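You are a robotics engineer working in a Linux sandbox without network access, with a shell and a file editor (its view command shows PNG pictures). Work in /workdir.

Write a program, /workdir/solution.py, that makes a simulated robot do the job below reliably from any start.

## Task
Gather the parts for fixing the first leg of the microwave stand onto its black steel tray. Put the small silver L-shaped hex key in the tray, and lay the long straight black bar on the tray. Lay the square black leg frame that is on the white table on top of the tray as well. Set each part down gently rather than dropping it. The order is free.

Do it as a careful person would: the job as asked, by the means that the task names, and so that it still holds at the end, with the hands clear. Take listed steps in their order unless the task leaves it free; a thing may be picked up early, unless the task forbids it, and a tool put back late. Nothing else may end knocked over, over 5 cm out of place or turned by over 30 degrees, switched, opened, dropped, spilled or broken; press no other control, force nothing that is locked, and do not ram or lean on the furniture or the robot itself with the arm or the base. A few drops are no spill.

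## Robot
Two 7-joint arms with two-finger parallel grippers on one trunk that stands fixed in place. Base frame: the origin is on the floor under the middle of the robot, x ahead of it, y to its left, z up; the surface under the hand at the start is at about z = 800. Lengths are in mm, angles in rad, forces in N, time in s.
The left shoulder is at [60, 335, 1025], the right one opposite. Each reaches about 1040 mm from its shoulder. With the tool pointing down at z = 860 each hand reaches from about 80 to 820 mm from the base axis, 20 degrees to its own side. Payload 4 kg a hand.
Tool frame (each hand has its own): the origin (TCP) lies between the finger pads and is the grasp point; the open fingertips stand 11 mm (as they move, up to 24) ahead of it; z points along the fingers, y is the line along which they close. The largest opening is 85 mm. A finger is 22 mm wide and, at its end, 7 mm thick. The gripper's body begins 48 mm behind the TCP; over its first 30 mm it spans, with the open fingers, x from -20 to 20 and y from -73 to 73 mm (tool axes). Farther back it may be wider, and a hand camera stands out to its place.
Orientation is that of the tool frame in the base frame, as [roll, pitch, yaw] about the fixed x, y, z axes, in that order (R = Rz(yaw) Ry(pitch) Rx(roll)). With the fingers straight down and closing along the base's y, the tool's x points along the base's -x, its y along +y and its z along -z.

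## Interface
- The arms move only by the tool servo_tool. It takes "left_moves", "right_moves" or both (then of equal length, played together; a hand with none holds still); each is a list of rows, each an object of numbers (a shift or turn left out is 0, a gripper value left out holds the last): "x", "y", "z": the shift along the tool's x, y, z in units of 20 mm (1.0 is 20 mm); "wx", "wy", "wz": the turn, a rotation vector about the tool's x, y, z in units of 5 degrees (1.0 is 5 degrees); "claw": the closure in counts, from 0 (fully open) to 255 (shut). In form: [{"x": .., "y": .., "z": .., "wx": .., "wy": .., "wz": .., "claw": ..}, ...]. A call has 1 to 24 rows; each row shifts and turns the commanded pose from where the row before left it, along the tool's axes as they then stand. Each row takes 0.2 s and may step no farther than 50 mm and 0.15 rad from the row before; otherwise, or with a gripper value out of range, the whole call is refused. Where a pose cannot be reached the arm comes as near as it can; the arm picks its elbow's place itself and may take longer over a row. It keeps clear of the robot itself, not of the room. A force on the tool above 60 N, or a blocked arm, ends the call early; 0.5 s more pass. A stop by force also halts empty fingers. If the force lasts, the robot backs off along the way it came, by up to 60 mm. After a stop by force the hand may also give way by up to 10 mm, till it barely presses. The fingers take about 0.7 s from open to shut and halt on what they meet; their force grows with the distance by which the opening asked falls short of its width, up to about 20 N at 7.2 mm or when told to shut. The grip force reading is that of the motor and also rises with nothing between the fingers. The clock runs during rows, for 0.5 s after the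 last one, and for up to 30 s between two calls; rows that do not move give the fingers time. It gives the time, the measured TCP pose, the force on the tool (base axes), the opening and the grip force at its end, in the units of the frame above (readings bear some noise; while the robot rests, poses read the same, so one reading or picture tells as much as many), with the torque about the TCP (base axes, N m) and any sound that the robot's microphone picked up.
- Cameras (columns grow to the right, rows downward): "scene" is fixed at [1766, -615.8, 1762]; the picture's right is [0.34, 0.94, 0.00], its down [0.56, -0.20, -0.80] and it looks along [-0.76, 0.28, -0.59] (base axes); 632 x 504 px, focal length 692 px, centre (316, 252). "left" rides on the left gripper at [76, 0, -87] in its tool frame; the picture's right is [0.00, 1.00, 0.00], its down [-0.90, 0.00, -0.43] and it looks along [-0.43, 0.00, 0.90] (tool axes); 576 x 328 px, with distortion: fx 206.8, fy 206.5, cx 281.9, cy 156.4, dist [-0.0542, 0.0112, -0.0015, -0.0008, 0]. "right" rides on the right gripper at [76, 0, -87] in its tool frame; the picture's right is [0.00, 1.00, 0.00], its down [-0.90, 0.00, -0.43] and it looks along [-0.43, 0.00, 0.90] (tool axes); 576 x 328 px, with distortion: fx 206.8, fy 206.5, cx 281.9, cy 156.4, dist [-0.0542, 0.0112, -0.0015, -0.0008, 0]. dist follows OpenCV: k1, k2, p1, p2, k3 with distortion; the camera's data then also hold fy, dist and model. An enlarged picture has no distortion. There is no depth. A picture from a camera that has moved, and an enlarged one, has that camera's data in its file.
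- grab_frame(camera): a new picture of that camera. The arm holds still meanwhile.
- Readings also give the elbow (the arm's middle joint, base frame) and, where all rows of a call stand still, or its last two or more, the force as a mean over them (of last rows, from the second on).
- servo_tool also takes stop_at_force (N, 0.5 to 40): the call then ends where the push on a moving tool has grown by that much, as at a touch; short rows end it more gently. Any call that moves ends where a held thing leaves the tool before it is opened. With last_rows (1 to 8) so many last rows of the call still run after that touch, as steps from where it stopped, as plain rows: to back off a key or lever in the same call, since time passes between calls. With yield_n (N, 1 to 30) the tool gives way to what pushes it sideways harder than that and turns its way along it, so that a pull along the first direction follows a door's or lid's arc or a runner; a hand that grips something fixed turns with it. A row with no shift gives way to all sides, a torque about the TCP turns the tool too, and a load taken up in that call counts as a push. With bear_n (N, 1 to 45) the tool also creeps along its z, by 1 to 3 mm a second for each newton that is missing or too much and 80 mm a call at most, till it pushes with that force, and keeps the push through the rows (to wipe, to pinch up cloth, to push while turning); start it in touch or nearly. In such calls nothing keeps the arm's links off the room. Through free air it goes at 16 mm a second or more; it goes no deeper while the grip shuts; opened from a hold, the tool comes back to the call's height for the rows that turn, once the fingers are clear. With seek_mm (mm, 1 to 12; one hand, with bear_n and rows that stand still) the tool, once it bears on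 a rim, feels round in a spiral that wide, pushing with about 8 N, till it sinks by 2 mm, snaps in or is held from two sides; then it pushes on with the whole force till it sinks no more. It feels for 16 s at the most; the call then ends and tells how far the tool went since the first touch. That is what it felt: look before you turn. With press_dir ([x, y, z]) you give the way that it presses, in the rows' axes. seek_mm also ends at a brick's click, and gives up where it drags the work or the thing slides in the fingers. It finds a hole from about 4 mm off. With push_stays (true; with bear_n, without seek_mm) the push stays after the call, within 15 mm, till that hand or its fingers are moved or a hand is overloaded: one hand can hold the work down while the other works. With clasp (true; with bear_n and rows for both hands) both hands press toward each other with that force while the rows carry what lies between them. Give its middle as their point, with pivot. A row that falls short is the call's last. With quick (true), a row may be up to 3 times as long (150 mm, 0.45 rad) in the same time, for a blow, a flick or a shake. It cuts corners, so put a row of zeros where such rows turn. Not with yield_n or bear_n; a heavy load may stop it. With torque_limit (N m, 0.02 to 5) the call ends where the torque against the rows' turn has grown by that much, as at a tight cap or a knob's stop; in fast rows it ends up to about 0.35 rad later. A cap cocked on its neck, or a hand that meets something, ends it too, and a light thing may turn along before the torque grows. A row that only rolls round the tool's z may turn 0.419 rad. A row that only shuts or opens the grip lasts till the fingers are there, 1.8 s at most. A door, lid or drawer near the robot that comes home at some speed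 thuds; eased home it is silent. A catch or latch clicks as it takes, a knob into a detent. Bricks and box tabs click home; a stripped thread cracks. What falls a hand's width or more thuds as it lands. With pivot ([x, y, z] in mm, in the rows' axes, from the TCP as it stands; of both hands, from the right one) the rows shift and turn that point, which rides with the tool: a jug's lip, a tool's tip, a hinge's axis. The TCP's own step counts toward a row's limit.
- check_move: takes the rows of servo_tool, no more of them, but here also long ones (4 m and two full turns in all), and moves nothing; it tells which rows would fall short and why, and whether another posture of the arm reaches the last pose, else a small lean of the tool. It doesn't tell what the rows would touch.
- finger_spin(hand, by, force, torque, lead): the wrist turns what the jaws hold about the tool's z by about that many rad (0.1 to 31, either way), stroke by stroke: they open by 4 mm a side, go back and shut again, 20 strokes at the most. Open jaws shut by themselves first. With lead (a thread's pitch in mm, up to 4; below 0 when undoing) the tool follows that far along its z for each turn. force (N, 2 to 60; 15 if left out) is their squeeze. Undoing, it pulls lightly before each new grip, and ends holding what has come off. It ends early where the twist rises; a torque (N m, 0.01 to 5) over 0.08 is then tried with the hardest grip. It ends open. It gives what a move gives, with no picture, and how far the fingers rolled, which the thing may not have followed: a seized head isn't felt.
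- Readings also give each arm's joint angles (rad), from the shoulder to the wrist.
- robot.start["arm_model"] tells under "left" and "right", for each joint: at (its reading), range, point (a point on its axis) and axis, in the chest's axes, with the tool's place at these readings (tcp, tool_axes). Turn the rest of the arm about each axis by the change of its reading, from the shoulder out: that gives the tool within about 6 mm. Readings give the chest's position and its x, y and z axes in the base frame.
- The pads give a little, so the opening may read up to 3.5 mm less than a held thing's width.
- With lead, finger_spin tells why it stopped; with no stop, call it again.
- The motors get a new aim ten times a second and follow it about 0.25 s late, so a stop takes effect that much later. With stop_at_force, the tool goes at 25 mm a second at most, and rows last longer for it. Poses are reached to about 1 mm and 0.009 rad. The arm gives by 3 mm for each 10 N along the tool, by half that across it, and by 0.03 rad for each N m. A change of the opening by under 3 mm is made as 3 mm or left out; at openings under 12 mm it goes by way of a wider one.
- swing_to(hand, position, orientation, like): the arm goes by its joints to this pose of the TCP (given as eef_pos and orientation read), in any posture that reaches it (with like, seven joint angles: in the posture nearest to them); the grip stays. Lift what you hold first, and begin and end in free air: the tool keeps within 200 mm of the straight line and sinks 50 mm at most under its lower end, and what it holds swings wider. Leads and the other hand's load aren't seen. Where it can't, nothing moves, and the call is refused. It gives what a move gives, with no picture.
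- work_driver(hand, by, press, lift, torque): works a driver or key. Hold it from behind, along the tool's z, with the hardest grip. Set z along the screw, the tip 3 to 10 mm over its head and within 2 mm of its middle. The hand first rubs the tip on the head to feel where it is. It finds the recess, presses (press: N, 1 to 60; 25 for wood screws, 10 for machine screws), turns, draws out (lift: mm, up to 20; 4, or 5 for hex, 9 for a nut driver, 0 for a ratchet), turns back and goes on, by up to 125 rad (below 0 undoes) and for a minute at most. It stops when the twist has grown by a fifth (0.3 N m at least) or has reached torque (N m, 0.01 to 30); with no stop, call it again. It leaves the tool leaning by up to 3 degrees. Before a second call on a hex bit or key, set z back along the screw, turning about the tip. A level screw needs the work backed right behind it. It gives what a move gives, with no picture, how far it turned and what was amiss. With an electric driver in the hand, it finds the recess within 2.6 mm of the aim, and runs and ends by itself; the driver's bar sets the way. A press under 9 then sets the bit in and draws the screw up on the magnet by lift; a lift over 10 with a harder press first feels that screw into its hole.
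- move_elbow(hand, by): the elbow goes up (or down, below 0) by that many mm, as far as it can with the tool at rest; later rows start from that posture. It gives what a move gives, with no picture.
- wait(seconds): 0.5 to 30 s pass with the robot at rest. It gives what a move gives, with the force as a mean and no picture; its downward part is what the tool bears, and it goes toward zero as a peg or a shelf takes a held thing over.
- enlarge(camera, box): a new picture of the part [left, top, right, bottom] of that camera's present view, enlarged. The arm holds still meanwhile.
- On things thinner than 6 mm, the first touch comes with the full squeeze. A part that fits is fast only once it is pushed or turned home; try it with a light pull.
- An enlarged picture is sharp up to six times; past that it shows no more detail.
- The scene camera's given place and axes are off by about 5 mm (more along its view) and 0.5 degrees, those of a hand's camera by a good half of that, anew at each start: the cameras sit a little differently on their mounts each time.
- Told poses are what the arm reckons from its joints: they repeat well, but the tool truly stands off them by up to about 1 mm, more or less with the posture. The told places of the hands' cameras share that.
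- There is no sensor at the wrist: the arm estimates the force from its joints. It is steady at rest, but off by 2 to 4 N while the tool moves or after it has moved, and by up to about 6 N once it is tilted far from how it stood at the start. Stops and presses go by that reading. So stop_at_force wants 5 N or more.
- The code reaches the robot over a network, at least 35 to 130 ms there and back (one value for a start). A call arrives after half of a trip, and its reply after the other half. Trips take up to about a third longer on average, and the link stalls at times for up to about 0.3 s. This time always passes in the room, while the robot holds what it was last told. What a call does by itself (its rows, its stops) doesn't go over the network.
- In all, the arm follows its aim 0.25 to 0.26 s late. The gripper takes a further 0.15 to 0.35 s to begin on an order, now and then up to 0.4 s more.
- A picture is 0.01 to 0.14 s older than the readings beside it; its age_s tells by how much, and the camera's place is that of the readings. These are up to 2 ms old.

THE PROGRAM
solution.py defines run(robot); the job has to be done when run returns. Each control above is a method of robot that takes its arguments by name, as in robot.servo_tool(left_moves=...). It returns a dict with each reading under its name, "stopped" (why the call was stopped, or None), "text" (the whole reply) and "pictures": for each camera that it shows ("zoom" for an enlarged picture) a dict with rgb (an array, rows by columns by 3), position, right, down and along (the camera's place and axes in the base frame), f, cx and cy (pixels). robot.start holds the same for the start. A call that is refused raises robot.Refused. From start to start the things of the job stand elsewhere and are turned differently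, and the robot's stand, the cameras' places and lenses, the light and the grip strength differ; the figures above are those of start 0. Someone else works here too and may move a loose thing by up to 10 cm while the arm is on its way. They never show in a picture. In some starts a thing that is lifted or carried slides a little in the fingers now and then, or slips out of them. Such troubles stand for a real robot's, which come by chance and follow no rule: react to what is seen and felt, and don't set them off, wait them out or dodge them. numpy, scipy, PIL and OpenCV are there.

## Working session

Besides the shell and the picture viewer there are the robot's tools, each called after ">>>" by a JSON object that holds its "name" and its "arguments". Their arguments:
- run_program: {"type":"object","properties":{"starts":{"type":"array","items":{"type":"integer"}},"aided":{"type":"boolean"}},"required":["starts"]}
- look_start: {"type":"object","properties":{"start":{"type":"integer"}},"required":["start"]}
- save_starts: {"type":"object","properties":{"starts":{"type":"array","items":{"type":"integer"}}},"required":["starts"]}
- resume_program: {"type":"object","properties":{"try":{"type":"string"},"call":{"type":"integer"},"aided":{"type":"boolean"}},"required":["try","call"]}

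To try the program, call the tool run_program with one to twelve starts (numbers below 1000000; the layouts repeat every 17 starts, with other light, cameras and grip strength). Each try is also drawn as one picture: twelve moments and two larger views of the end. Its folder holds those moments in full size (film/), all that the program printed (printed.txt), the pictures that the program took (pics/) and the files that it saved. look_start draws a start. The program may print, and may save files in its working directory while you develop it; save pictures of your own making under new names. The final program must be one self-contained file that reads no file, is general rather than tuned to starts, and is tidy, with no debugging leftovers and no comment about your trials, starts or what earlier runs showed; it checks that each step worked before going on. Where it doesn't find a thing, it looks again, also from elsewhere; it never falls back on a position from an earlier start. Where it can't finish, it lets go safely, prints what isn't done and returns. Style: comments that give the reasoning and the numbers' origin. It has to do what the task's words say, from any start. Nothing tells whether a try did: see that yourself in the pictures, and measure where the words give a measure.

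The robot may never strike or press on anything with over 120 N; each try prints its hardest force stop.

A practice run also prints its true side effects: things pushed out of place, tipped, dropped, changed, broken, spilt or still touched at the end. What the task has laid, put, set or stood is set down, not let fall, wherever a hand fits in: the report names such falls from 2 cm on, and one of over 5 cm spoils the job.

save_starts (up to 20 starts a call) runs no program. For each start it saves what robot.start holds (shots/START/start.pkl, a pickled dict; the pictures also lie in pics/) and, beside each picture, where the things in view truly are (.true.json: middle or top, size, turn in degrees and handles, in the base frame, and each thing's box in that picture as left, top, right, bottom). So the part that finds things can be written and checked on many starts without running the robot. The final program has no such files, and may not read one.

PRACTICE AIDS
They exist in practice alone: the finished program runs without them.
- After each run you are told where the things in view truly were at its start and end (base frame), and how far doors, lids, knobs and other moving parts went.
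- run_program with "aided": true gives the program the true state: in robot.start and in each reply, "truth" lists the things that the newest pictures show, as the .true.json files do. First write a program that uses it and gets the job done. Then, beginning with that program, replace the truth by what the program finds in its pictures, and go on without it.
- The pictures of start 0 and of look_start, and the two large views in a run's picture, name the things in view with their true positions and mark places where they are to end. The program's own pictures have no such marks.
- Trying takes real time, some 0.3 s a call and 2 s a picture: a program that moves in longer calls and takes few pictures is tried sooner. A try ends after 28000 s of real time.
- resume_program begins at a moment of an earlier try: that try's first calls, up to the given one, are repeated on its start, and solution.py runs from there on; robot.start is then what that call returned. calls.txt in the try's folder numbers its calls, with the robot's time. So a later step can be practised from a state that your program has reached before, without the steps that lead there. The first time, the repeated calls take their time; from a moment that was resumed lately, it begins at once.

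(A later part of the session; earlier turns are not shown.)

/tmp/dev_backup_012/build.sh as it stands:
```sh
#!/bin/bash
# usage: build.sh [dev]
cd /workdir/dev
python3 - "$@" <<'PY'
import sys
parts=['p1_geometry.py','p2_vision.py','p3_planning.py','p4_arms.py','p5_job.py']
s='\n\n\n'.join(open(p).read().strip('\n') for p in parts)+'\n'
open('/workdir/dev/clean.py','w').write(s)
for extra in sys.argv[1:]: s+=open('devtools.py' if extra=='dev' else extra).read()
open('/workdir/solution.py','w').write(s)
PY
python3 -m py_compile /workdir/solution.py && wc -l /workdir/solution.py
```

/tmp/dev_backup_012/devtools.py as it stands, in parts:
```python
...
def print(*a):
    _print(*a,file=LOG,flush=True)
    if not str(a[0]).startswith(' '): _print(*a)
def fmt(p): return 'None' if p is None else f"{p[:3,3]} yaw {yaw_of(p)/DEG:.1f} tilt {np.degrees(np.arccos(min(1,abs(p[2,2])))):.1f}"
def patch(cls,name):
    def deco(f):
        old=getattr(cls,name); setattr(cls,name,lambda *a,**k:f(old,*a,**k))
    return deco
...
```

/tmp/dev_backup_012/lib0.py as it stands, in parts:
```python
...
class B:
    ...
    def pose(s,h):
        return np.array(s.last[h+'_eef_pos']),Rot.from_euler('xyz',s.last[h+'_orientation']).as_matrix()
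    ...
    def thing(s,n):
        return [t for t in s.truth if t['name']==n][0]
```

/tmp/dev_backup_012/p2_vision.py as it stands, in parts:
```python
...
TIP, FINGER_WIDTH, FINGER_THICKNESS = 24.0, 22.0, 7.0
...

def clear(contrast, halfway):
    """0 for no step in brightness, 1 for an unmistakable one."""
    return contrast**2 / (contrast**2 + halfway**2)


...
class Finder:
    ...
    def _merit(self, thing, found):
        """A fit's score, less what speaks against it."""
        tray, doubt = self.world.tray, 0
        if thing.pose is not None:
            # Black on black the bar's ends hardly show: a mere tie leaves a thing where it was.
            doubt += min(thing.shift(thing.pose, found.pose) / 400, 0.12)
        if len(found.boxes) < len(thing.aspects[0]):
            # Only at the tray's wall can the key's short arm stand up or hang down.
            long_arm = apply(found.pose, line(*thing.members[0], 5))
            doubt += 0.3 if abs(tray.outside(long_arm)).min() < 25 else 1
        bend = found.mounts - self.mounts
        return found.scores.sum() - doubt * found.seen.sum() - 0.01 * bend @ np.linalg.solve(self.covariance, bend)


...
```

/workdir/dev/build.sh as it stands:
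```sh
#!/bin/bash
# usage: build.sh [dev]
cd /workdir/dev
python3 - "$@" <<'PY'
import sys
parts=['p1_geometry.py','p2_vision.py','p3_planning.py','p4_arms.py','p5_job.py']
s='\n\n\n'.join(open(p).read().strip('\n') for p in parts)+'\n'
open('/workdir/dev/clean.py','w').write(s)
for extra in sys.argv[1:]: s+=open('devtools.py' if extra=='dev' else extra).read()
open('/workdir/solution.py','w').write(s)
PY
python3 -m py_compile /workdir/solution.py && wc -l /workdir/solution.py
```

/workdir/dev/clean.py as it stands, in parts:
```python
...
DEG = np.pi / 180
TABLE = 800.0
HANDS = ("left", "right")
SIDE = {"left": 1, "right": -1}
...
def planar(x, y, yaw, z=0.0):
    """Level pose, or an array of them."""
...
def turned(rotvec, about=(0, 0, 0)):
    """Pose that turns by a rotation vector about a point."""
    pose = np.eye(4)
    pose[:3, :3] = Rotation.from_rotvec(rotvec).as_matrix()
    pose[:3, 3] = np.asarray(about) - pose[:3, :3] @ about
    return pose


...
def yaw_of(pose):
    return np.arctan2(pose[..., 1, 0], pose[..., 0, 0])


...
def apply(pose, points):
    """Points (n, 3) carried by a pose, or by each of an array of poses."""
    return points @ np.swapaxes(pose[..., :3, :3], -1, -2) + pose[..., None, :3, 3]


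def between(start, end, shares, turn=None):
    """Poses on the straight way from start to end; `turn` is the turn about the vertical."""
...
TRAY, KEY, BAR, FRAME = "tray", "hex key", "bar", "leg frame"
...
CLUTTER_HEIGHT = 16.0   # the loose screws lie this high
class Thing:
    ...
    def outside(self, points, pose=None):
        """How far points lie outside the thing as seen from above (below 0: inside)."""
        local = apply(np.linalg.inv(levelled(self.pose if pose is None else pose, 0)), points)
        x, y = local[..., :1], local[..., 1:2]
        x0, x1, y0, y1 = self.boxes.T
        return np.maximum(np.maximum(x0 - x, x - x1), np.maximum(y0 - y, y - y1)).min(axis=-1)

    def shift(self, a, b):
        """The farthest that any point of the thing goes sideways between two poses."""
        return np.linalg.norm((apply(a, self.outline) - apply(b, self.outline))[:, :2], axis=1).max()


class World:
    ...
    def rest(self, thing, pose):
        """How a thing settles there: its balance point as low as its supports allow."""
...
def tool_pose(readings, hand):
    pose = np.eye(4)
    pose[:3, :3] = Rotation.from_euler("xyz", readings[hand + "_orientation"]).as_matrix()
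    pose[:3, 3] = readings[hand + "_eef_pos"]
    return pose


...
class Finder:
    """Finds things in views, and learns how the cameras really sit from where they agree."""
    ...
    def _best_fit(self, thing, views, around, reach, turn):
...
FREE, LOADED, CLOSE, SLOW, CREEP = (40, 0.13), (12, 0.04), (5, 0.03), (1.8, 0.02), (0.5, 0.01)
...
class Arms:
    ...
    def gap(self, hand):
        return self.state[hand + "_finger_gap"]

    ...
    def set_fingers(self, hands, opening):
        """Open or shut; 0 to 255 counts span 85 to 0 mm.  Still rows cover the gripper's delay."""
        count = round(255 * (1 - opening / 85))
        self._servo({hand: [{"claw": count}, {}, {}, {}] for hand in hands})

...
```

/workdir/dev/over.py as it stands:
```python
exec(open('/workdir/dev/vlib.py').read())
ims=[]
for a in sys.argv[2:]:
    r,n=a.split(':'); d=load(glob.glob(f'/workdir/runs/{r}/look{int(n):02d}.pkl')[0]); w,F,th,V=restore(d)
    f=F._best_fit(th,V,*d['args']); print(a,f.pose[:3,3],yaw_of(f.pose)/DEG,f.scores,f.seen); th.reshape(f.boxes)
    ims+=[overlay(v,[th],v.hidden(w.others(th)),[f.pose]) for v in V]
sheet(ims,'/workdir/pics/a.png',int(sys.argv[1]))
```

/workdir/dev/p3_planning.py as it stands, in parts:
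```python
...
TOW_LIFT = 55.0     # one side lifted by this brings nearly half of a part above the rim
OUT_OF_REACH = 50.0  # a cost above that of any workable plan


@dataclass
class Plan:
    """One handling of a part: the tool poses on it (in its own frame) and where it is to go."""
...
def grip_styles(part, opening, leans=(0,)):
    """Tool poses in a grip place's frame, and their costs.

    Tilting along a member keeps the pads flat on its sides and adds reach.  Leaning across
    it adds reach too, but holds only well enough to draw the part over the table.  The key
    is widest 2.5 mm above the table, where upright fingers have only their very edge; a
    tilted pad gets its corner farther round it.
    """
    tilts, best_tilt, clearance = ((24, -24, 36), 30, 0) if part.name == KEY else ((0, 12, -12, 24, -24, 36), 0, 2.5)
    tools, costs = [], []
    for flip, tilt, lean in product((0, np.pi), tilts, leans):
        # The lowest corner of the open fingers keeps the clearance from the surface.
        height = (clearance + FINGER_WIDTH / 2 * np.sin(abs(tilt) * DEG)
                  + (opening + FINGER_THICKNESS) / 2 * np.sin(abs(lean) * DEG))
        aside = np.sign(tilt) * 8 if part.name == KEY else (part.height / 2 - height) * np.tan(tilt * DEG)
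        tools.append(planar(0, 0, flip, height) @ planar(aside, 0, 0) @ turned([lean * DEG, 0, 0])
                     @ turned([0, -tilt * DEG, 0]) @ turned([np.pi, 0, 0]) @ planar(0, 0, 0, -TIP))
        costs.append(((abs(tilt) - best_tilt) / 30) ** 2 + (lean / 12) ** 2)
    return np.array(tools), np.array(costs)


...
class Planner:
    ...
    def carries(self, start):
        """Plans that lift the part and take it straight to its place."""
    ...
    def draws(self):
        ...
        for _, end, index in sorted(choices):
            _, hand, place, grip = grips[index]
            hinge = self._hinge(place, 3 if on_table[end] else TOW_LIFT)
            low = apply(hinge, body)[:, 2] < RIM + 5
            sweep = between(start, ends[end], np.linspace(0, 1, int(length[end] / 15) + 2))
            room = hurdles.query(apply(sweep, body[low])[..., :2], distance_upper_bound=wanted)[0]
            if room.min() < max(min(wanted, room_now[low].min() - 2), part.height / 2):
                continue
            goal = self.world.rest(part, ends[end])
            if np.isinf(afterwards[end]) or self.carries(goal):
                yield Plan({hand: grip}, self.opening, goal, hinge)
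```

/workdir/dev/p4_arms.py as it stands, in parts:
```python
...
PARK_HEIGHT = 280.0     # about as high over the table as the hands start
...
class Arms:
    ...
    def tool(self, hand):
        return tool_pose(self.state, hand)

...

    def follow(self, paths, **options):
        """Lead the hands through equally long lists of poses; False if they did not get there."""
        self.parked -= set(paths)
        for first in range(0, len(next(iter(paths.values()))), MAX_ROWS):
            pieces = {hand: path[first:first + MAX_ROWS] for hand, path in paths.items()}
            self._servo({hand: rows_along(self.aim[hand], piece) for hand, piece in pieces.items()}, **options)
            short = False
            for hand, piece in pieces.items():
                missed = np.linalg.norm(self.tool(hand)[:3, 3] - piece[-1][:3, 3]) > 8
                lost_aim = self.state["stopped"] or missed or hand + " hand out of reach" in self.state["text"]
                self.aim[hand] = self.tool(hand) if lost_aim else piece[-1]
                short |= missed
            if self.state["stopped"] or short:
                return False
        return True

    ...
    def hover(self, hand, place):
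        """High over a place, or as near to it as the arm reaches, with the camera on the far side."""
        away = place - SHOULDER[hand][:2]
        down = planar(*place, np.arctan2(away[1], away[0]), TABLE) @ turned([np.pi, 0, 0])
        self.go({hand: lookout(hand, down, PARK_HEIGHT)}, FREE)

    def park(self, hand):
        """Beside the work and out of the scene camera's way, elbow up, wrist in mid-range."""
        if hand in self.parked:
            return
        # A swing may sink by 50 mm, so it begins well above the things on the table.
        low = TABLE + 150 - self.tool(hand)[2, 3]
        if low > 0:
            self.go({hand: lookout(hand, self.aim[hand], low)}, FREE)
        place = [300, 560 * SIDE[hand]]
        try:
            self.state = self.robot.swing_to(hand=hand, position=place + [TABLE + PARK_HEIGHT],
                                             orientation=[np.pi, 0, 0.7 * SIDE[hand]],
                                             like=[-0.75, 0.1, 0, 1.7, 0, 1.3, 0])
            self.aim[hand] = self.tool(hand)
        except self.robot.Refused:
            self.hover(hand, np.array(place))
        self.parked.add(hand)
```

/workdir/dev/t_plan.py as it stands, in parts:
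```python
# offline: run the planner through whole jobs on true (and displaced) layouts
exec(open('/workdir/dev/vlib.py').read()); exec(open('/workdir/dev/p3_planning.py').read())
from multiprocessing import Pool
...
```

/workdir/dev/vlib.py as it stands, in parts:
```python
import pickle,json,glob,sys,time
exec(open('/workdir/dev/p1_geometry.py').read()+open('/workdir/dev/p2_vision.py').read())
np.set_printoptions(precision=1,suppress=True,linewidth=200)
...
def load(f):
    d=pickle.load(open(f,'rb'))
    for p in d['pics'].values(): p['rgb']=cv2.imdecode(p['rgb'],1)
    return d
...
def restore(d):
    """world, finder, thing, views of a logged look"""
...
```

View /workdir/pics/a.png

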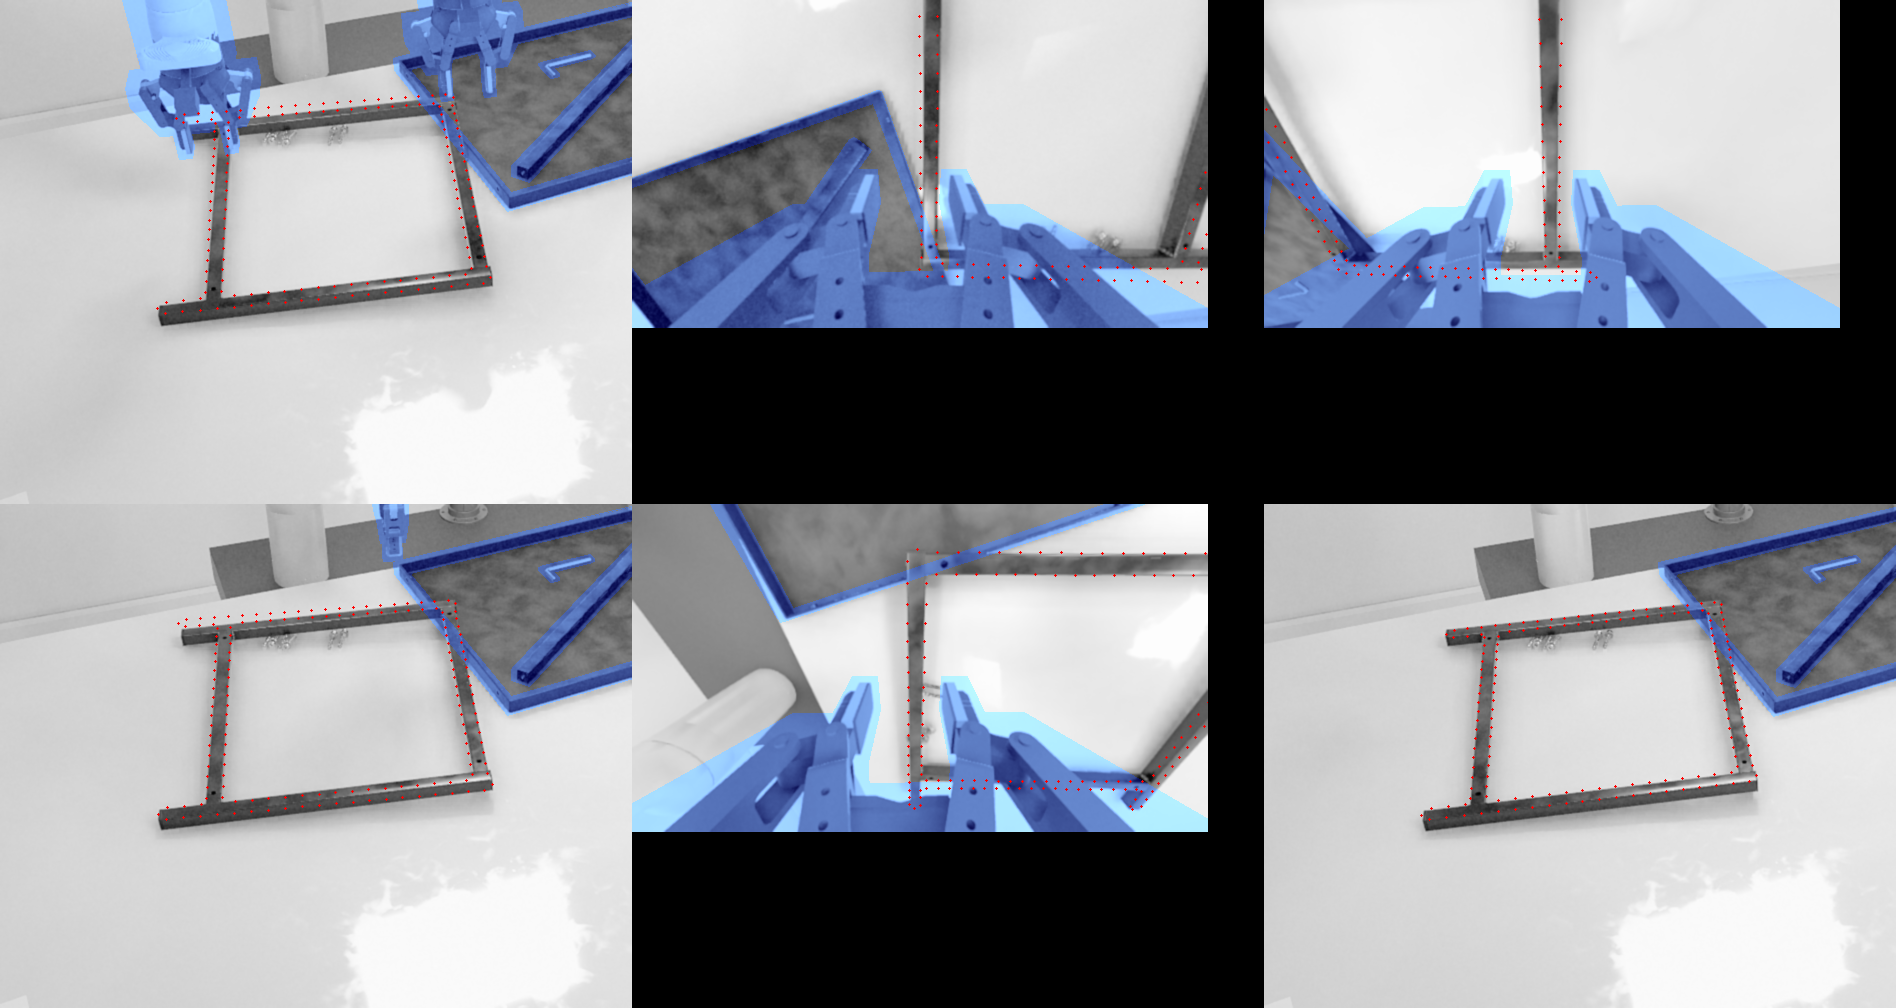

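```bash
cd /workdir; cat > dev/t_drift.py <<'PY'
exec(open('/workdir/dev/vlib.py').read())
# key approaches: height at the lookout against what each assumption about swing_to predicts
for r in sorted(glob.glob('/workdir/runs/01[24]*')):
    L=[pickle.load(open(f,'rb')) for f in sorted(glob.glob(r+'/look*.pkl'),key=lambda f:int(f.split('look')[1][:-4]))]
    for a,b in zip(L,L[1:]):
        hs=[h for h in HANDS if h in b['pics']]
        if b['tag']==KEY and hs and list(a['pics'])==['scene']:
            h=hs[0]; T0=tool_pose(a['state'],h); T1=tool_pose(b['state'],h)
            R=np.eye(4); R[:3,:3]=Rotation.from_euler('xyz',[np.pi,0,0.7*SIDE[h]]).as_matrix(); R[:3,3]=[300,560*SIDE[h],1080]
            want=T1.copy(); want[2,3]=946.4
            pred=R@np.linalg.inv(T0)@want
            print(r[14:],h,'way %4.0f'%np.linalg.norm((T1-T0)[:3,3]),'off %5.1f'%(T1[2,3]-946.4),'predicted if aim=asked %5.1f'%(pred[2,3]-946.4))
PY
python3 dev/t_drift.py
```

```text
012_start15 left way  292 off   0.6 predicted if aim=asked   0.2
012_start16 left way  385 off   0.0 predicted if aim=asked   0.0
012_start2040 left way  280 off  -0.4 predicted if aim=asked  -0.4
012_start2041 left way  341 off   0.0 predicted if aim=asked   0.8
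012_start2042 left way  136 off  -0.1 predicted if aim=asked  -0.0
012_start2043 left way  174 off  -0.4 predicted if aim=asked   0.2
012_start2044 left way  189 off  -0.6 predicted if aim=asked  -0.3
012_start2045 left way  455 off  -0.3 predicted if aim=asked  -0.5
012_start2046 left way  256 off   0.3 predicted if aim=asked  -0.3
012_start2047 left way  294 off  -0.4 predicted if aim=asked  -0.2
012_start2048 left way  214 off  -0.4 predicted if aim=asked  -0.2
012_start2049 left way  252 off  -0.6 predicted if aim=asked   0.0
014_start0 left way  263 off  -0.2 predicted if aim=asked   0.6
014_start0 left way  282 off  -0.2 predicted if aim=asked   0.0
014_start14 left way  282 off  -0.8 predicted if aim=asked  -0.5
014_start14 right way  899 off   2.5 predicted if aim=asked   1.5
014_start14 right way  916 off   4.1 predicted if aim=asked   5.3
014_start14 left way  257 off  -0.6 predicted if aim=asked  -0.5
014_start2 left way  140 off  -0.2 predicted if aim=asked   0.2
014_start2 left way  138 off   0.1 predicted if aim=asked   0.1
014_start3 left way  152 off   0.6 predicted if aim=asked   0.3
014_start3 left way  171 off   0.2 predicted if aim=asked   0.5
014_start5 left way  423 off   1.6 predicted if aim=asked   0.4
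014_start5 left way  451 off  -2.4 predicted if aim=asked  -2.5
014_start8 left way  166 off   0.2 predicted if aim=asked   0.7
014_start8 left way  209 off   0.5 predicted if aim=asked   0.2
```

```bash
cd /workdir/dev; python3 over.py 2 014_start3:39 014_start3:54; cat > t_cand.py <<'PY'
exec(open('/workdir/dev/vlib.py').read())
old=Finder._merit
def m(s,th,f):
    r=old(s,th,f); print('   ',f.pose[:3,3],round(yaw_of(f.pose)/DEG,1),f.scores.round(2).tolist(),f.seen.round(2).tolist(),'merit %.3f'%r); return r
Finder._merit=m
for a in sys.argv[1:]:
    r,n=a.split(':'); d=load(glob.glob(f'/workdir/runs/{r}/look{int(n):02d}.pkl')[0]); w,F,th,V=restore(d); print(a,th.pose[:3,3]); F._best_fit(th,V,*d['args'])
PY
python3 t_cand.py 014_start3:39 014_start3:54
```

```text
014_start3:39 [940.1  59.4 800. ] 129.0261815125464 [0.7 0.2] [1.  0.3]
014_start3:54 [714.5 162.8 817.3] 129.30144134805653 [0.4 0.5] [0.6 0.7]
014_start3:39 [930.1  72.3 800. ]
    [930.   71.8 800. ] 129.0 [0.7, 0.17] [0.9, 0.23] merit 0.869
    [930.   71.8 800. ] 129.0 [0.7, 0.17] [0.9, 0.23] merit 0.869
    [936.6  77.  800. ] 126.3 [0.03, -0.0] [0.87, 0.28] merit -0.037
    [940.1  59.4 800. ] 129.0 [0.71, 0.22] [0.95, 0.3] merit 0.877
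    [919.6  84.7 800. ] 129.0 [0.69, 0.22] [0.91, 0.28] merit 0.857
    [856.5 162.5 800. ] 129.1 [0.57, 0.17] [0.74, 0.23] merit 0.628
    [876.4 138.  800. ] 129.0 [0.61, 0.22] [0.8, 0.28] merit 0.695
014_start3:54 [705.5 171.7 818. ]
    [707.2 172.8 817.8] 128.8 [0.41, 0.45] [0.52, 0.62] merit 0.845
    [707.2 172.8 817.8] 128.8 [0.41, 0.45] [0.52, 0.62] merit 0.845
    [707.2 172.8 817.8] 128.8 [0.41, 0.45] [0.52, 0.62] merit 0.845
    [714.5 162.8 817.3] 129.3 [0.4, 0.5] [0.56, 0.7] merit 0.852
    [651.6 242.5 820.1] 128.9 [0.18, 0.58] [0.49, 0.79] merit 0.603
    [687.2 197.6 819.9] 128.8 [0.33, 0.48] [0.46, 0.65] merit 0.714
    [668.  221.9 822. ] 128.9 [0.28, 0.55] [0.49, 0.74] merit 0.675
```

View /workdir/pics/a.png

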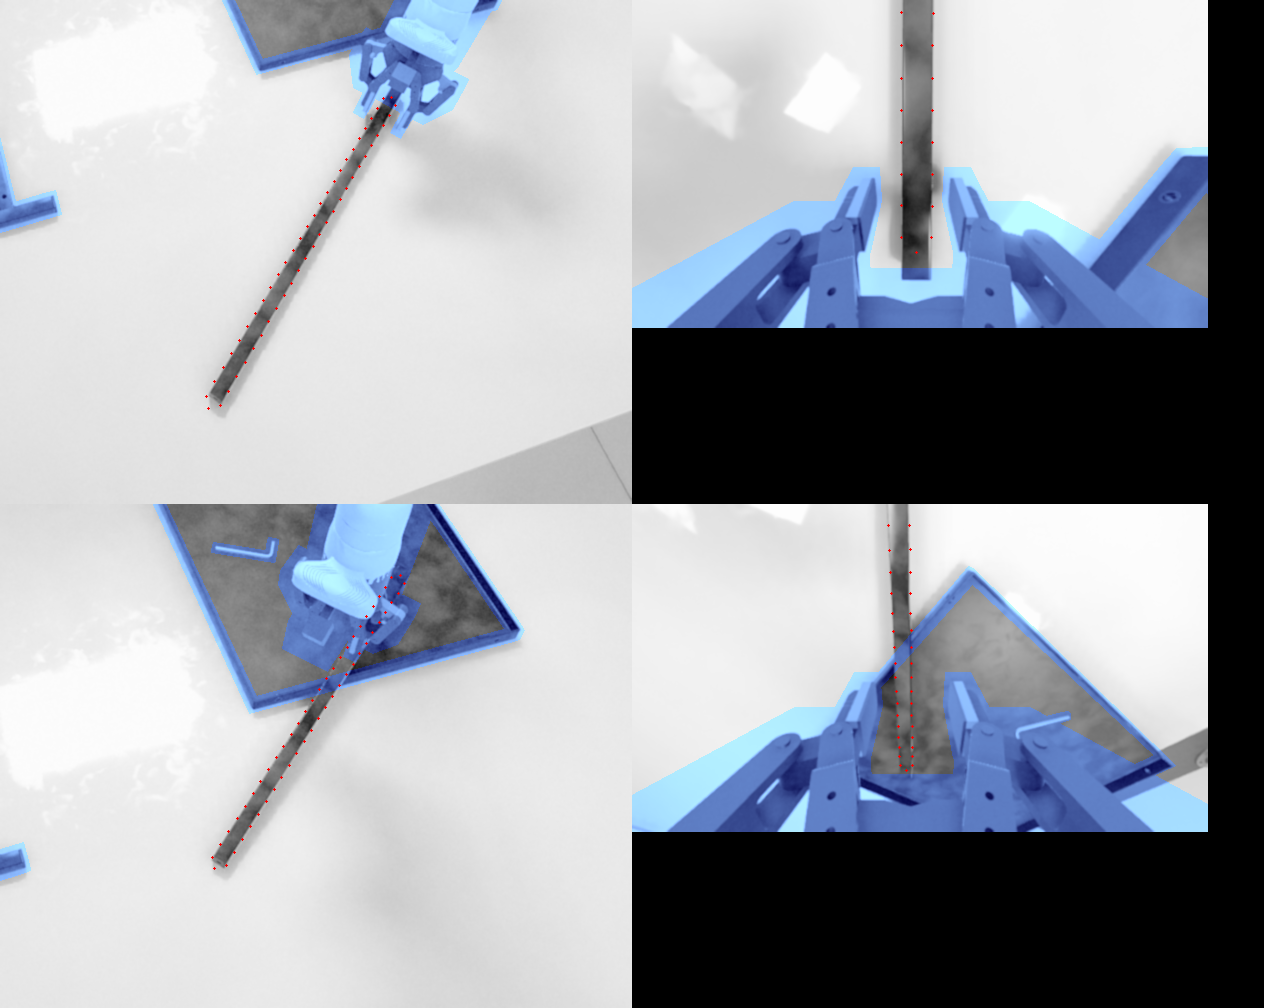

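```bash
cd /workdir/dev && cat > ed.py <<'PY'
def sub(f,a,b):
    f='/workdir/dev/'+f; s=open(f).read(); assert s.count(a)==1,(f,a,s.count(a)); open(f,'w').write(s.replace(a,b))
PY
python3 - <<'PY'
from ed import sub
sub('p2_vision.py','doubt += min(thing.shift(thing.pose, found.pose) / 400, 0.12)','doubt += 0.12 * clear(thing.shift(thing.pose, found.pose), 12)')
sub('p2_vision.py','''def clear(contrast, halfway):
    """0 for no step in brightness, 1 for an unmistakable one."""
    return contrast**2 / (contrast**2 + halfway**2)''','''def clear(difference, halfway):
    """0 for no difference, 1 for an unmistakable one."""
    return difference**2 / (difference**2 + halfway**2)''')
sub('p4_arms.py','''        down = planar(*place, np.arctan2(away[1], away[0]), TABLE) @ turned([np.pi, 0, 0])
''','''        down = planar(*place, np.arctan2(away[1], away[0]), TABLE) @ FINGERS_DOWN
''')
sub('p4_arms.py','''        place = [300, 560 * SIDE[hand]]
        try:
            self.state = self.robot.swing_to(hand=hand, position=place + [TABLE + PARK_HEIGHT],
                                             orientation=[np.pi, 0, 0.7 * SIDE[hand]],
                                             like=[-0.75, 0.1, 0, 1.7, 0, 1.3, 0])
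            self.aim[hand] = self.tool(hand)
        except self.robot.Refused:
            self.hover(hand, np.array(place))
''','''        x, y, yaw, z = 300, 560 * SIDE[hand], 0.7 * SIDE[hand], TABLE + PARK_HEIGHT
        try:
            self.state = self.robot.swing_to(hand=hand, position=[x, y, z], orientation=[np.pi, 0, yaw],
                                             like=[-0.75, 0.1, 0, 1.7, 0, 1.3, 0])
            self._take_aim(hand, planar(x, y, yaw, z) @ FINGERS_DOWN)
        except self.robot.Refused:
            self.hover(hand, np.array([x, y]))
''')
sub('p4_arms.py','''    def follow(self, paths, **options):
''','''    def _take_aim(self, hand, asked):
        """Note the commanded pose after a move, and tell whether the hand got where it was asked."""
        arrived = not self.state["stopped"] and np.linalg.norm(self.tool(hand)[:3, 3] - asked[:3, 3]) < 8
        exactly = arrived and hand + " hand out of reach" not in self.state["text"]
        self.aim[hand] = asked if exactly else self.tool(hand)
        return arrived

    def follow(self, paths, **options):
''')
sub('p4_arms.py','''            short = False
            for hand, piece in pieces.items():
                missed = np.linalg.norm(self.tool(hand)[:3, 3] - piece[-1][:3, 3]) > 8
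                lost_aim = self.state["stopped"] or missed or hand + " hand out of reach" in self.state["text"]
                self.aim[hand] = self.tool(hand) if lost_aim else piece[-1]
                short |= missed
            if self.state["stopped"] or short:
                return False
''','''            if not all([self._take_aim(hand, piece[-1]) for hand, piece in pieces.items()]):
                return False
''')
sub('p3_planning.py',"@ turned([0, -tilt * DEG, 0]) @ turned([np.pi, 0, 0]) @ planar(0, 0, 0, -TIP))","@ turned([0, -tilt * DEG, 0]) @ FINGERS_DOWN @ planar(0, 0, 0, -TIP))")
sub('p3_planning.py',"OUT_OF_REACH = 50.0  # a cost above that of any workable plan\n","OUT_OF_REACH = 50.0  # a cost above that of any workable plan\nFINGERS_DOWN = turned([np.pi, 0, 0])\n")
sub('p3_planning.py','''            goal = self.world.rest(part, ends[end])
            if np.isinf(afterwards[end]) or self.carries(goal):
                yield Plan({hand: grip}, self.opening, goal, hinge)
''','''            goal = self.world.rest(part, ends[end])
            if self._rests_well(goal) and (np.isinf(afterwards[end]) or self.carries(goal)):
                yield Plan({hand: grip}, self.opening, goal, hinge)

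    def _rests_well(self, pose):
        """Whether the part, also if laid 12 mm off, keeps clear of the clutter and does not rock over."""
        rests = [self.world.rest(self.part, planar(dx, dy, 0) @ pose) for dx, dy in product((-12, 12), repeat=2)]
        points = apply(np.array(rests), self.part.outline)
        low = points[points[..., 2] < TABLE + CLUTTER_HEIGHT + 2]
        crowded = cKDTree(low[:, :2]).query(self.world.clutter[:, :2])[0] < 8
        return np.ptp(points[..., 2], axis=0).max() < 8 and not crowded.any()
''')
PY
time OMP_NUM_THREADS=1 python3 t_plan.py 'range(0,5)' > /tmp/plan.txt; head -17 /tmp/plan.txt; echo; grep -E 'NOPLAN|LOOP|inf|\?' /tmp/plan.txt; echo; awk '{n=gsub(/:D/,":D"); c[n]++} END{for(k in c) print k" draws:",c[k]}' /tmp/plan.txt; grep -E 'L2' /tmp/plan.txt
```

```text
  0  0                        hex:Cl[0.0 t-24] bar:Cr[0.0 t36] leg:Dr[0.0 t0] leg:Clr[0.0 t10/-2]
  1  0                        hex:Cl[0.0 t-24] bar:Dl[0.2 t12] bar:Cl[0.0 t12] leg:Dr[0.0 t0] leg:Clr[0.0 t12/0]
  2  0                        hex:Cl[0.0 t-24] bar:Dl[0.0 t0 L11] bar:Cl[0.0 t0] leg:Dr[0.0 t0] leg:Clr[0.0 t12/0]
  3  0                        hex:Cl[0.0 t-24] bar:Dl[0.0 t24] bar:Cl[0.0 t8] leg:Dr[0.0 t0] leg:Clr[0.0 t12/0]
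  4  0                        hex:Cl[0.0 t-24] bar:Cl[0.2 t12] leg:Dr[0.0 t0] leg:Clr[0.1 t10/-2]
  5  0                        hex:Cl[0.1 t24] bar:Dr[0.0 t24] bar:Cr[0.2 t8] leg:Dr[0.0 t12] leg:Clr[0.0 t9/21]
  6  0                        hex:Cl[0.0 t-24] bar:Cl[0.1 t-12] leg:Dr[0.0 t0] leg:Clr[0.0 t12/0]
  7  0                        hex:Cl[0.0 t-24] bar:Cl[0.0 t0] leg:Dr[0.0 t0] leg:Clr[0.0 t11/-1]
  8  0                        hex:Cl[0.0 t-24] bar:Cl[0.6 t36] leg:Dr[0.0 t0] leg:Clr[0.1 t12/0]
  9  0                        hex:Cl[0.0 t-24] bar:Dl[0.0 t24] bar:Cl[0.0 t12] leg:Clr[0.3 t24/12]
 10  0                        hex:Cl[0.0 t-24] bar:Cl[0.0 t0] leg:Dr[0.0 t0] leg:Clr[0.0 t36/0]
 11  0                        hex:Cl[0.0 t24] bar:Cr[0.4 t36] leg:Dr[0.0 t0] leg:Clr[0.0 t22/10]
 12  0                        hex:Cl[0.0 t-24] bar:Dl[0.0 t24] bar:Cl[0.1 t-4] leg:Dr[0.0 t0] leg:Clr[0.0 t-1/-1]
 13  0                        hex:Cl[0.0 t-24] bar:Cr[0.0 t36] leg:Clr[0.7 t24/24]
 14  0                        hex:Cr[0.0 t24] bar:Dl[0.0 t0 L11] bar:Cl[0.0 t0] leg:Dr[0.0 t0] leg:Clr[0.0 t-1/11]
 15  0                        hex:Cl[0.0 t-24] bar:Dl[0.0 t12] bar:Cl[0.0 t0] leg:Dr[0.0 t0] leg:Clr[0.0 t-1/-1]
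 16  0                        hex:Cl[0.0 t-24] bar:Dl[0.0 t24] bar:Cl[0.0 t12] leg:Dr[0.0 t0] leg:Clr[0.0 t10/-2]


0 draws: 4
1 draws: 38
2 draws: 43
 14 31 bar 76,35              hex:Cr[0.0 t24] bar:Dl[0.0 t0 L22] bar:Cl[0.0 t0] leg:Dr[0.0 t0] leg:Clr[0.0 t-1/11]
  9 77 bar 85,-10             hex:Cl[0.0 t-24] bar:Dl[0.8 t22 L21] bar:Cl[0.0 t12] leg:Clr[0.3 t24/12]
real	2m38.247s
user	3m59.912s
sys	0m1.805s
```

```bash
cd /workdir/dev && cat > x_slip.py <<'PY'

# test: open one hand in the middle of a move, to try the recovery from a lost part
RNG=[None]; DONE=set()
@patch(Handling,'_lead')
def _(old,h,end,speed,**opt):
    if RNG[0] is None: RNG[0]=np.random.default_rng(int(h.arms.robot.start['pictures']['scene']['rgb'].sum()))
    rng=RNG[0]; tag=(h.part.name,h.plan.hinge is None)
    if speed is not LOADED or tag in DONE: return old(h,end,speed,**opt)
    DONE.add(tag); share=rng.uniform(0.2,0.95)
    if h.part.name==KEY:
        S=np.linspace(0,1,200); W=between(h.part.pose,end,S)
        share=S[np.argmin(abs(h.world.tray.outside(W[:,:3,3])-rng.uniform(-25,25)))]
    old(h,between(h.part.pose,end,[share])[0],speed,**opt)
    hand=h.hands[rng.integers(len(h.hands))]
    h.arms.set_fingers([hand],h.part.height+8); h.arms.set_fingers([hand],0)
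    print('INJECT slip',tag,hand,'share %.2f'%share,fmt(h.part.pose),'gap',h.arms.gap(hand))
    return False
PY
./build.sh dev x_slip.py
```

```text
1261 /workdir/solution.py
```

>>> {"name": "run_program", "arguments": {"starts": [0,1,3,4,7,9,10,14], "aided": true}}

```text
start 0: the program ran to its end; ended at 399 s after 202 calls; force stops 0; side effects: none; picture: runs/015_start0/film.png
truly, at the start (base frame, mm): hex key middle [534.0, 479.0, 802.0], turned -80.0 degrees; steel tray middle [387.0, 72.0, 811.0], turned 95.0 degrees; brace bar middle [802.0, -25.0, 809.0], turned 70.0 degrees; leg frame middle [679.0, -521.0, 809.0], turned -11.0 degrees; screw middle [365.0, -331.0, 805.0], turned -116.0 degrees; screw middle [363.0, -347.0, 805.0], turned -116.0 degrees; screw middle [345.0, -404.0, 805.0], turned 56.0 degrees; screw middle [337.0, -412.0, 805.0], turned -121.0 degrees; screw middle [331.0, -423.0, 805.0], turned 59.0 degrees; screw middle [325.0, -432.0, 805.0], turned -123.0 degrees
truly, at the end (base frame, mm): hex key middle [445.0, 301.0, 804.0], turned -161.0 degrees; steel tray middle [387.0, 72.0, 811.0], turned 95.0 degrees; brace bar middle [381.0, 70.0, 811.0], turned 130.0 degrees; leg frame middle [384.0, 75.0, 831.0], turned -6.0 degrees; screw middle [325.0, -432.0, 805.0], turned -123.0 degrees; screw middle [331.0, -423.0, 805.0], turned 59.0 degrees; screw middle [337.0, -412.0, 805.0], turned -121.0 degrees; screw middle [345.0, -404.0, 805.0], turned 56.0 degrees; screw middle [363.0, -347.0, 805.0], turned -116.0 degrees; screw middle [365.0, -331.0, 805.0], turned -116.0 degrees
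INJECT slip ('hex key', True) left share 0.35 [434.1 327.6 838. ] yaw -81.4 tilt 0.0 gap 0.0
TAKEFAIL hex key 123.5
INJECT slip ('bar', True) right share 0.82 [458.2  52.2 838. ] yaw -60.2 tilt 0.0 gap 0.0
INJECT slip ('leg frame', False) right share 0.77 [ 638.4 -312.6  827.4] yaw -11.4 tilt 7.9 gap 0.0
INJECT slip ('leg frame', True) right share 0.49 [ 512.9 -120.9  838. ] yaw -13.7 tilt 0.0 gap 0.0
The hex key lies on the tray.
The bar lies on the tray.
The leg frame lies on the tray.

start 1: the program ran to its end; ended at 561 s after 279 calls; force stops 0; side effects: none; picture: runs/015_start1/film.png
truly, at the start (base frame, mm): hex key middle [603.0, 490.0, 802.0], turned 64.0 degrees; steel tray middle [411.0, 65.0, 811.0], turned -169.0 degrees; brace bar middle [892.0, 1.0, 809.0], turned 125.0 degrees; leg frame middle [703.0, -543.0, 809.0], turned 93.0 degrees; screw middle [365.0, -331.0, 805.0], turned -116.0 degrees; screw middle [363.0, -347.0, 805.0], turned -116.0 degrees; screw middle [345.0, -404.0, 805.0], turned 56.0 degrees; screw middle [337.0, -413.0, 805.0], turned -121.0 degrees; screw middle [331.0, -423.0, 805.0], turned 59.0 degrees; screw middle [325.0, -433.0, 805.0], turned -123.0 degrees
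truly, at the end (base frame, mm): hex key middle [396.0, 175.0, 804.0], turned 95.0 degrees; steel tray middle [411.0, 65.0, 811.0], turned -169.0 degrees; brace bar middle [409.0, 61.0, 811.0], turned -134.0 degrees; leg frame middle [410.0, 68.0, 831.0], turned 79.0 degrees; screw middle [325.0, -433.0, 805.0], turned -123.0 degrees; screw middle [331.0, -423.0, 805.0], turned 59.0 degrees; screw middle [337.0, -413.0, 805.0], turned -121.0 degrees; screw middle [345.0, -404.0, 805.0], turned 56.0 degrees; screw middle [363.0, -347.0, 805.0], turned -116.0 degrees; screw middle [365.0, -331.0, 805.0], turned -116.0 degrees
INJECT slip ('hex key', True) left share 0.73 [447.3 256.2 838. ] yaw 69.1 tilt 0.0 gap 0.0
INJECT slip ('bar', False) left share 0.60 [786.4 147.3 801.5] yaw 124.5 tilt 0.3 gap 18.7
INJECT slip ('bar', True) left share 0.39 [637.9 113.5 838. ] yaw 136.9 tilt 0.0 gap 0.0
INJECT slip ('leg frame', False) right share 0.27 [ 685.1 -496.6  801.5] yaw 92.5 tilt 0.4 gap 18.7
INJECT slip ('leg frame', True) left share 0.85 [457.  -14.5 838. ] yaw 45.8 tilt 0.0 gap 0.0
The hex key lies on the tray.
The bar lies on the tray.
The leg frame lies on the tray.

start 3: the program ran to its end; ended at 475 s after 248 calls; force stops 0; side effects: none; picture: runs/015_start3/film.png
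truly, at the start (base frame, mm): hex key middle [389.0, 574.0, 802.0], turned 56.0 degrees; steel tray middle [421.0, 290.0, 811.0], turned -180.0 degrees; brace bar middle [934.0, 73.0, 809.0], turned 129.0 degrees; leg frame middle [606.0, -450.0, 809.0], turned -180.0 degrees; screw middle [365.0, -281.0, 805.0], turned -116.0 degrees; screw middle [363.0, -297.0, 805.0], turned -116.0 degrees; screw middle [345.0, -354.0, 805.0], turned 56.0 degrees; screw middle [337.0, -363.0, 805.0], turned -121.0 degrees; screw middle [331.0, -373.0, 805.0], turned 59.0 degrees; screw middle [325.0, -383.0, 805.0], turned -123.0 degrees
truly, at the end (base frame, mm): hex key middle [415.0, 190.0, 804.0], turned 35.0 degrees; steel tray middle [421.0, 290.0, 811.0], turned -180.0 degrees; brace bar middle [418.0, 290.0, 811.0], turned 145.0 degrees; leg frame middle [415.0, 292.0, 831.0], turned 103.0 degrees; screw middle [325.0, -383.0, 805.0], turned -123.0 degrees; screw middle [331.0, -373.0, 805.0], turned 59.0 degrees; screw middle [337.0, -363.0, 805.0], turned -121.0 degrees; screw middle [345.0, -354.0, 805.0], turned 56.0 degrees; screw middle [363.0, -297.0, 805.0], turned -116.0 degrees; screw middle [365.0, -281.0, 805.0], turned -116.0 degrees
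INJECT slip ('hex key', True) left share 0.26 [402.6 469.3 838. ] yaw 57.4 tilt 0.0 gap 0.0
INJECT slip ('bar', False) left share 0.85 [740.8 159.4 827.4] yaw 128.9 tilt 6.2 gap 0.0
INJECT slip ('bar', True) left share 0.65 [528.3 246.1 838. ] yaw 139.8 tilt 0.0 gap 0.0
INJECT slip ('leg frame', False) right share 0.62 [ 621.  -325.7  801.5] yaw -179.5 tilt 0.4 gap 18.7
INJECT slip ('leg frame', True) right share 0.49 [527.1 -11.9 838. ] yaw 167.3 tilt 0.0 gap 0.0
The hex key lies on the tray.
The bar lies on the tray.
The leg frame lies on the tray.

start 4: the program ran to its end; ended at 359 s after 187 calls; force stops 0; side effects: none; picture: runs/015_start4/film.png
truly, at the start (base frame, mm): hex key middle [259.0, 454.0, 802.0], turned -53.0 degrees; steel tray middle [394.0, 115.0, 811.0], turned 90.0 degrees; brace bar middle [768.0, 296.0, 809.0], turned 69.0 degrees; leg frame middle [799.0, -439.0, 809.0], turned 159.0 degrees; screw middle [315.0, -281.0, 805.0], turned -116.0 degrees; screw middle [313.0, -297.0, 805.0], turned -116.0 degrees; screw middle [295.0, -354.0, 805.0], turned 56.0 degrees; screw middle [287.0, -363.0, 805.0], turned -121.0 degrees; screw middle [281.0, -373.0, 805.0], turned 59.0 degrees; screw middle [275.0, -383.0, 805.0], turned -123.0 degrees
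truly, at the end (base frame, mm): hex key middle [259.0, 454.0, 802.0], turned -53.0 degrees; steel tray middle [394.0, 115.0, 811.0], turned 90.0 degrees; brace bar middle [390.0, 115.0, 811.0], turned 55.0 degrees; leg frame middle [391.0, 114.0, 831.0], turned -168.0 degrees; screw middle [275.0, -383.0, 805.0], turned -123.0 degrees; screw middle [281.0, -373.0, 805.0], turned 59.0 degrees; screw middle [287.0, -363.0, 805.0], turned -121.0 degrees; screw middle [295.0, -354.0, 805.0], turned 56.0 degrees; screw middle [313.0, -297.0, 805.0], turned -116.0 degrees; screw middle [315.0, -281.0, 805.0], turned -116.0 degrees
NOPLAN hex key
INJECT slip ('bar', True) left share 0.21 [686.6 257.8 838. ] yaw 66.1 tilt 0.0 gap 0.0
NOPLAN hex key
NOPLAN hex key
INJECT slip ('leg frame', False) right share 0.25 [ 750.2 -395.6  827.4] yaw 158.9 tilt 7.9 gap 0.0
NOPLAN hex key
NOPLAN hex key
INJECT slip ('leg frame', True) left share 0.84 [424.6  59.  838. ] yaw 166.6 tilt 0.0 gap 0.0
NOPLAN hex key
NOPLAN hex key
Not done: the hex key is not in its place.
The bar lies on the tray.
The leg frame lies on the tray.

start 7: the program ran to its end; ended at 434 s after 213 calls; force stops 0; side effects: none; picture: runs/015_start7/film.png
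truly, at the start (base frame, mm): hex key middle [551.0, 520.0, 802.0], turned -28.0 degrees; steel tray middle [425.0, 52.0, 811.0], turned -96.0 degrees; brace bar middle [711.0, 191.0, 809.0], turned -96.0 degrees; leg frame middle [635.0, -667.0, 809.0], turned -89.0 degrees; screw middle [365.0, -331.0, 805.0], turned -116.0 degrees; screw middle [363.0, -347.0, 805.0], turned -116.0 degrees; screw middle [345.0, -404.0, 805.0], turned 56.0 degrees; screw middle [337.0, -413.0, 805.0], turned -121.0 degrees; screw middle [331.0, -423.0, 805.0], turned 59.0 degrees; screw middle [325.0, -433.0, 805.0], turned -123.0 degrees
truly, at the end (base frame, mm): hex key middle [537.0, 51.0, 804.0], turned -21.0 degrees; steel tray middle [425.0, 52.0, 811.0], turned -96.0 degrees; brace bar middle [424.0, 52.0, 811.0], turned -61.0 degrees; leg frame middle [401.0, 67.0, 831.0], turned -123.0 degrees; screw middle [325.0, -433.0, 805.0], turned -123.0 degrees; screw middle [331.0, -423.0, 805.0], turned 59.0 degrees; screw middle [337.0, -413.0, 805.0], turned -121.0 degrees; screw middle [345.0, -404.0, 805.0], turned 56.0 degrees; screw middle [363.0, -347.0, 805.0], turned -116.0 degrees; screw middle [365.0, -331.0, 805.0], turned -116.0 degrees
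NOTSEEN 11 hex key
INJECT slip ('hex key', True) left share 0.44 [443.7 313.2 838. ] yaw -24.8 tilt 0.0 gap 0.0
NOTSEEN 18 hex key
INJECT slip ('bar', True) left share 0.62 [533.8 104.3 838. ] yaw 105.4 tilt 0.0 gap 0.0
INJECT slip ('leg frame', False) right share 0.70 [ 583.5 -442.1  827.4] yaw -89.3 tilt 7.9 gap 0.0
INJECT slip ('leg frame', True) left share 0.72 [452.1 -74.  838. ] yaw -114.0 tilt 0.0 gap 0.0
The hex key lies on the tray.
The bar lies on the tray.
The leg frame lies on the tray.

start 9: the program ran to its end; ended at 364 s after 188 calls; force stops 0; side effects: hex key was let fall 3 cm into its place; picture: runs/015_start9/film.png
truly, at the start (base frame, mm): hex key middle [387.0, 384.0, 802.0], turned -21.0 degrees; steel tray middle [494.0, 65.0, 811.0], turned 90.0 degrees; brace bar middle [947.0, 128.0, 809.0], turned 131.0 degrees; leg frame middle [690.0, -426.0, 809.0], turned 90.0 degrees; screw middle [415.0, -331.0, 805.0], turned -116.0 degrees; screw middle [413.0, -347.0, 805.0], turned -116.0 degrees; screw middle [395.0, -404.0, 805.0], turned 56.0 degrees; screw middle [387.0, -413.0, 805.0], turned -121.0 degrees; screw middle [381.0, -423.0, 805.0], turned 59.0 degrees; screw middle [375.0, -433.0, 805.0], turned -123.0 degrees
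truly, at the end (base frame, mm): hex key middle [385.0, 311.0, 804.0], turned -18.0 degrees; steel tray middle [494.0, 65.0, 811.0], turned 90.0 degrees; brace bar middle [493.0, 68.0, 811.0], turned 55.0 degrees; leg frame middle [490.0, 66.0, 831.0], turned 169.0 degrees; screw middle [375.0, -433.0, 805.0], turned -123.0 degrees; screw middle [381.0, -423.0, 805.0], turned 59.0 degrees; screw middle [387.0, -413.0, 805.0], turned -121.0 degrees; screw middle [395.0, -404.0, 805.0], turned 56.0 degrees; screw middle [413.0, -347.0, 805.0], turned -116.0 degrees; screw middle [415.0, -331.0, 805.0], turned -116.0 degrees
INJECT slip ('hex key', True) left share 0.24 [379.6 298.3 838. ] yaw -19.7 tilt 0.0 gap 0.0
INJECT slip ('bar', False) left share 0.51 [831.4 242.3 801.5] yaw 131.3 tilt 0.3 gap 18.8
INJECT slip ('bar', True) left share 0.88 [531.4  85.3 838. ] yaw 64.7 tilt 0.0 gap 0.0
INJECT slip ('leg frame', True) left share 0.90 [530.9  26.6 838. ] yaw 114.7 tilt 0.0 gap 18.3
The hex key lies on the tray.
The bar lies on the tray.
The leg frame lies on the tray.

start 10: the program ran to its end; ended at 539 s after 273 calls; force stops 0; side effects: none; picture: runs/015_start10/film.png
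truly, at the start (base frame, mm): hex key middle [406.0, 450.0, 802.0], turned 120.0 degrees; steel tray middle [394.0, 15.0, 811.0], turned 90.0 degrees; brace bar middle [699.0, 209.0, 809.0], turned -99.0 degrees; leg frame middle [658.0, -596.0, 809.0], turned -179.0 degrees
truly, at the end (base frame, mm): hex key middle [285.0, 29.0, 804.0], turned 165.0 degrees; steel tray middle [394.0, 15.0, 811.0], turned 90.0 degrees; brace bar middle [393.0, 16.0, 811.0], turned -125.0 degrees; leg frame middle [395.0, 16.0, 831.0], turned -168.0 degrees; screw middle [275.0, -482.0, 805.0], turned -123.0 degrees; screw middle [281.0, -473.0, 805.0], turned 59.0 degrees; screw middle [287.0, -462.0, 805.0], turned -121.0 degrees; screw middle [295.0, -454.0, 805.0], turned 56.0 degrees; screw middle [313.0, -397.0, 805.0], turned -116.0 degrees; screw middle [315.0, -381.0, 805.0], turned -116.0 degrees
INJECT slip ('hex key', True) left share 0.43 [357.9 269.8 838. ] yaw 120.5 tilt 0.0 gap 0.0
INJECT slip ('bar', True) left share 0.40 [575.9 134.1 838. ] yaw 71.0 tilt 0.0 gap 0.0
INJECT slip ('bar', False) left share 0.73 [552.3 170.3 827.4] yaw 56.6 tilt 6.2 gap 0.0
INJECT slip ('leg frame', False) right share 0.30 [ 630.4 -515.2  827.4] yaw -179.3 tilt 7.9 gap 0.0
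INJECT slip ('leg frame', True) right share 0.61 [ 455.  -122.5  838. ] yaw -159.7 tilt 0.0 gap 0.0
The hex key lies on the tray.
The bar lies on the tray.
The leg frame lies on the tray.

start 14: the program ran to its end; ended at 509 s after 249 calls; force stops 0; side effects: brace bar was let fall 3 cm into its place; picture: runs/015_start14/film.png
truly, at the start (base frame, mm): hex key middle [293.0, 348.0, 802.0], turned -93.0 degrees; steel tray middle [444.0, -35.0, 811.0], turned 90.0 degrees; brace bar middle [801.0, 173.0, 809.0], turned -84.0 degrees; leg frame middle [710.0, -532.0, 809.0], turned 9.0 degrees; screw middle [365.0, -431.0, 805.0], turned -116.0 degrees; screw middle [363.0, -447.0, 805.0], turned -116.0 degrees; screw middle [345.0, -504.0, 805.0], turned 56.0 degrees; screw middle [337.0, -513.0, 805.0], turned -121.0 degrees; screw middle [331.0, -523.0, 805.0], turned 59.0 degrees
truly, at the end (base frame, mm): hex key middle [328.0, -38.0, 804.0], turned -97.0 degrees; steel tray middle [444.0, -35.0, 811.0], turned 90.0 degrees; brace bar middle [460.0, -24.0, 811.0], turned -57.0 degrees; leg frame middle [441.0, -35.0, 831.0], turned 12.0 degrees; screw middle [325.0, -533.0, 805.0], turned -123.0 degrees; screw middle [331.0, -523.0, 805.0], turned 59.0 degrees; screw middle [337.0, -513.0, 805.0], turned -121.0 degrees; screw middle [345.0, -504.0, 805.0], turned 56.0 degrees; screw middle [363.0, -447.0, 805.0], turned -116.0 degrees; screw middle [365.0, -431.0, 805.0], turned -116.0 degrees
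INJECT slip ('hex key', True) right share 0.30 [360.9 235.1 838. ] yaw -92.2 tilt 0.0 gap 0.0
INJECT slip ('bar', False) left share 0.52 [750.7 171.3 801.5] yaw -84.6 tilt 0.3 gap 19.6
INJECT slip ('bar', True) left share 0.94 [460.9 -23.8 838. ] yaw -56.7 tilt 0.0 gap 0.0
INJECT slip ('leg frame', False) right share 0.28 [ 675.6 -474.3  827.4] yaw 8.8 tilt 7.9 gap 0.0
NOTSEEN 46 leg frame
NOTSEEN 47 leg frame
INJECT slip ('leg frame', True) right share 0.33 [ 569.9 -196.6  838. ] yaw 12.3 tilt 0.0 gap 0.0
The hex key lies on the tray.
The bar lies on the tray.
The leg frame lies on the tray.
```

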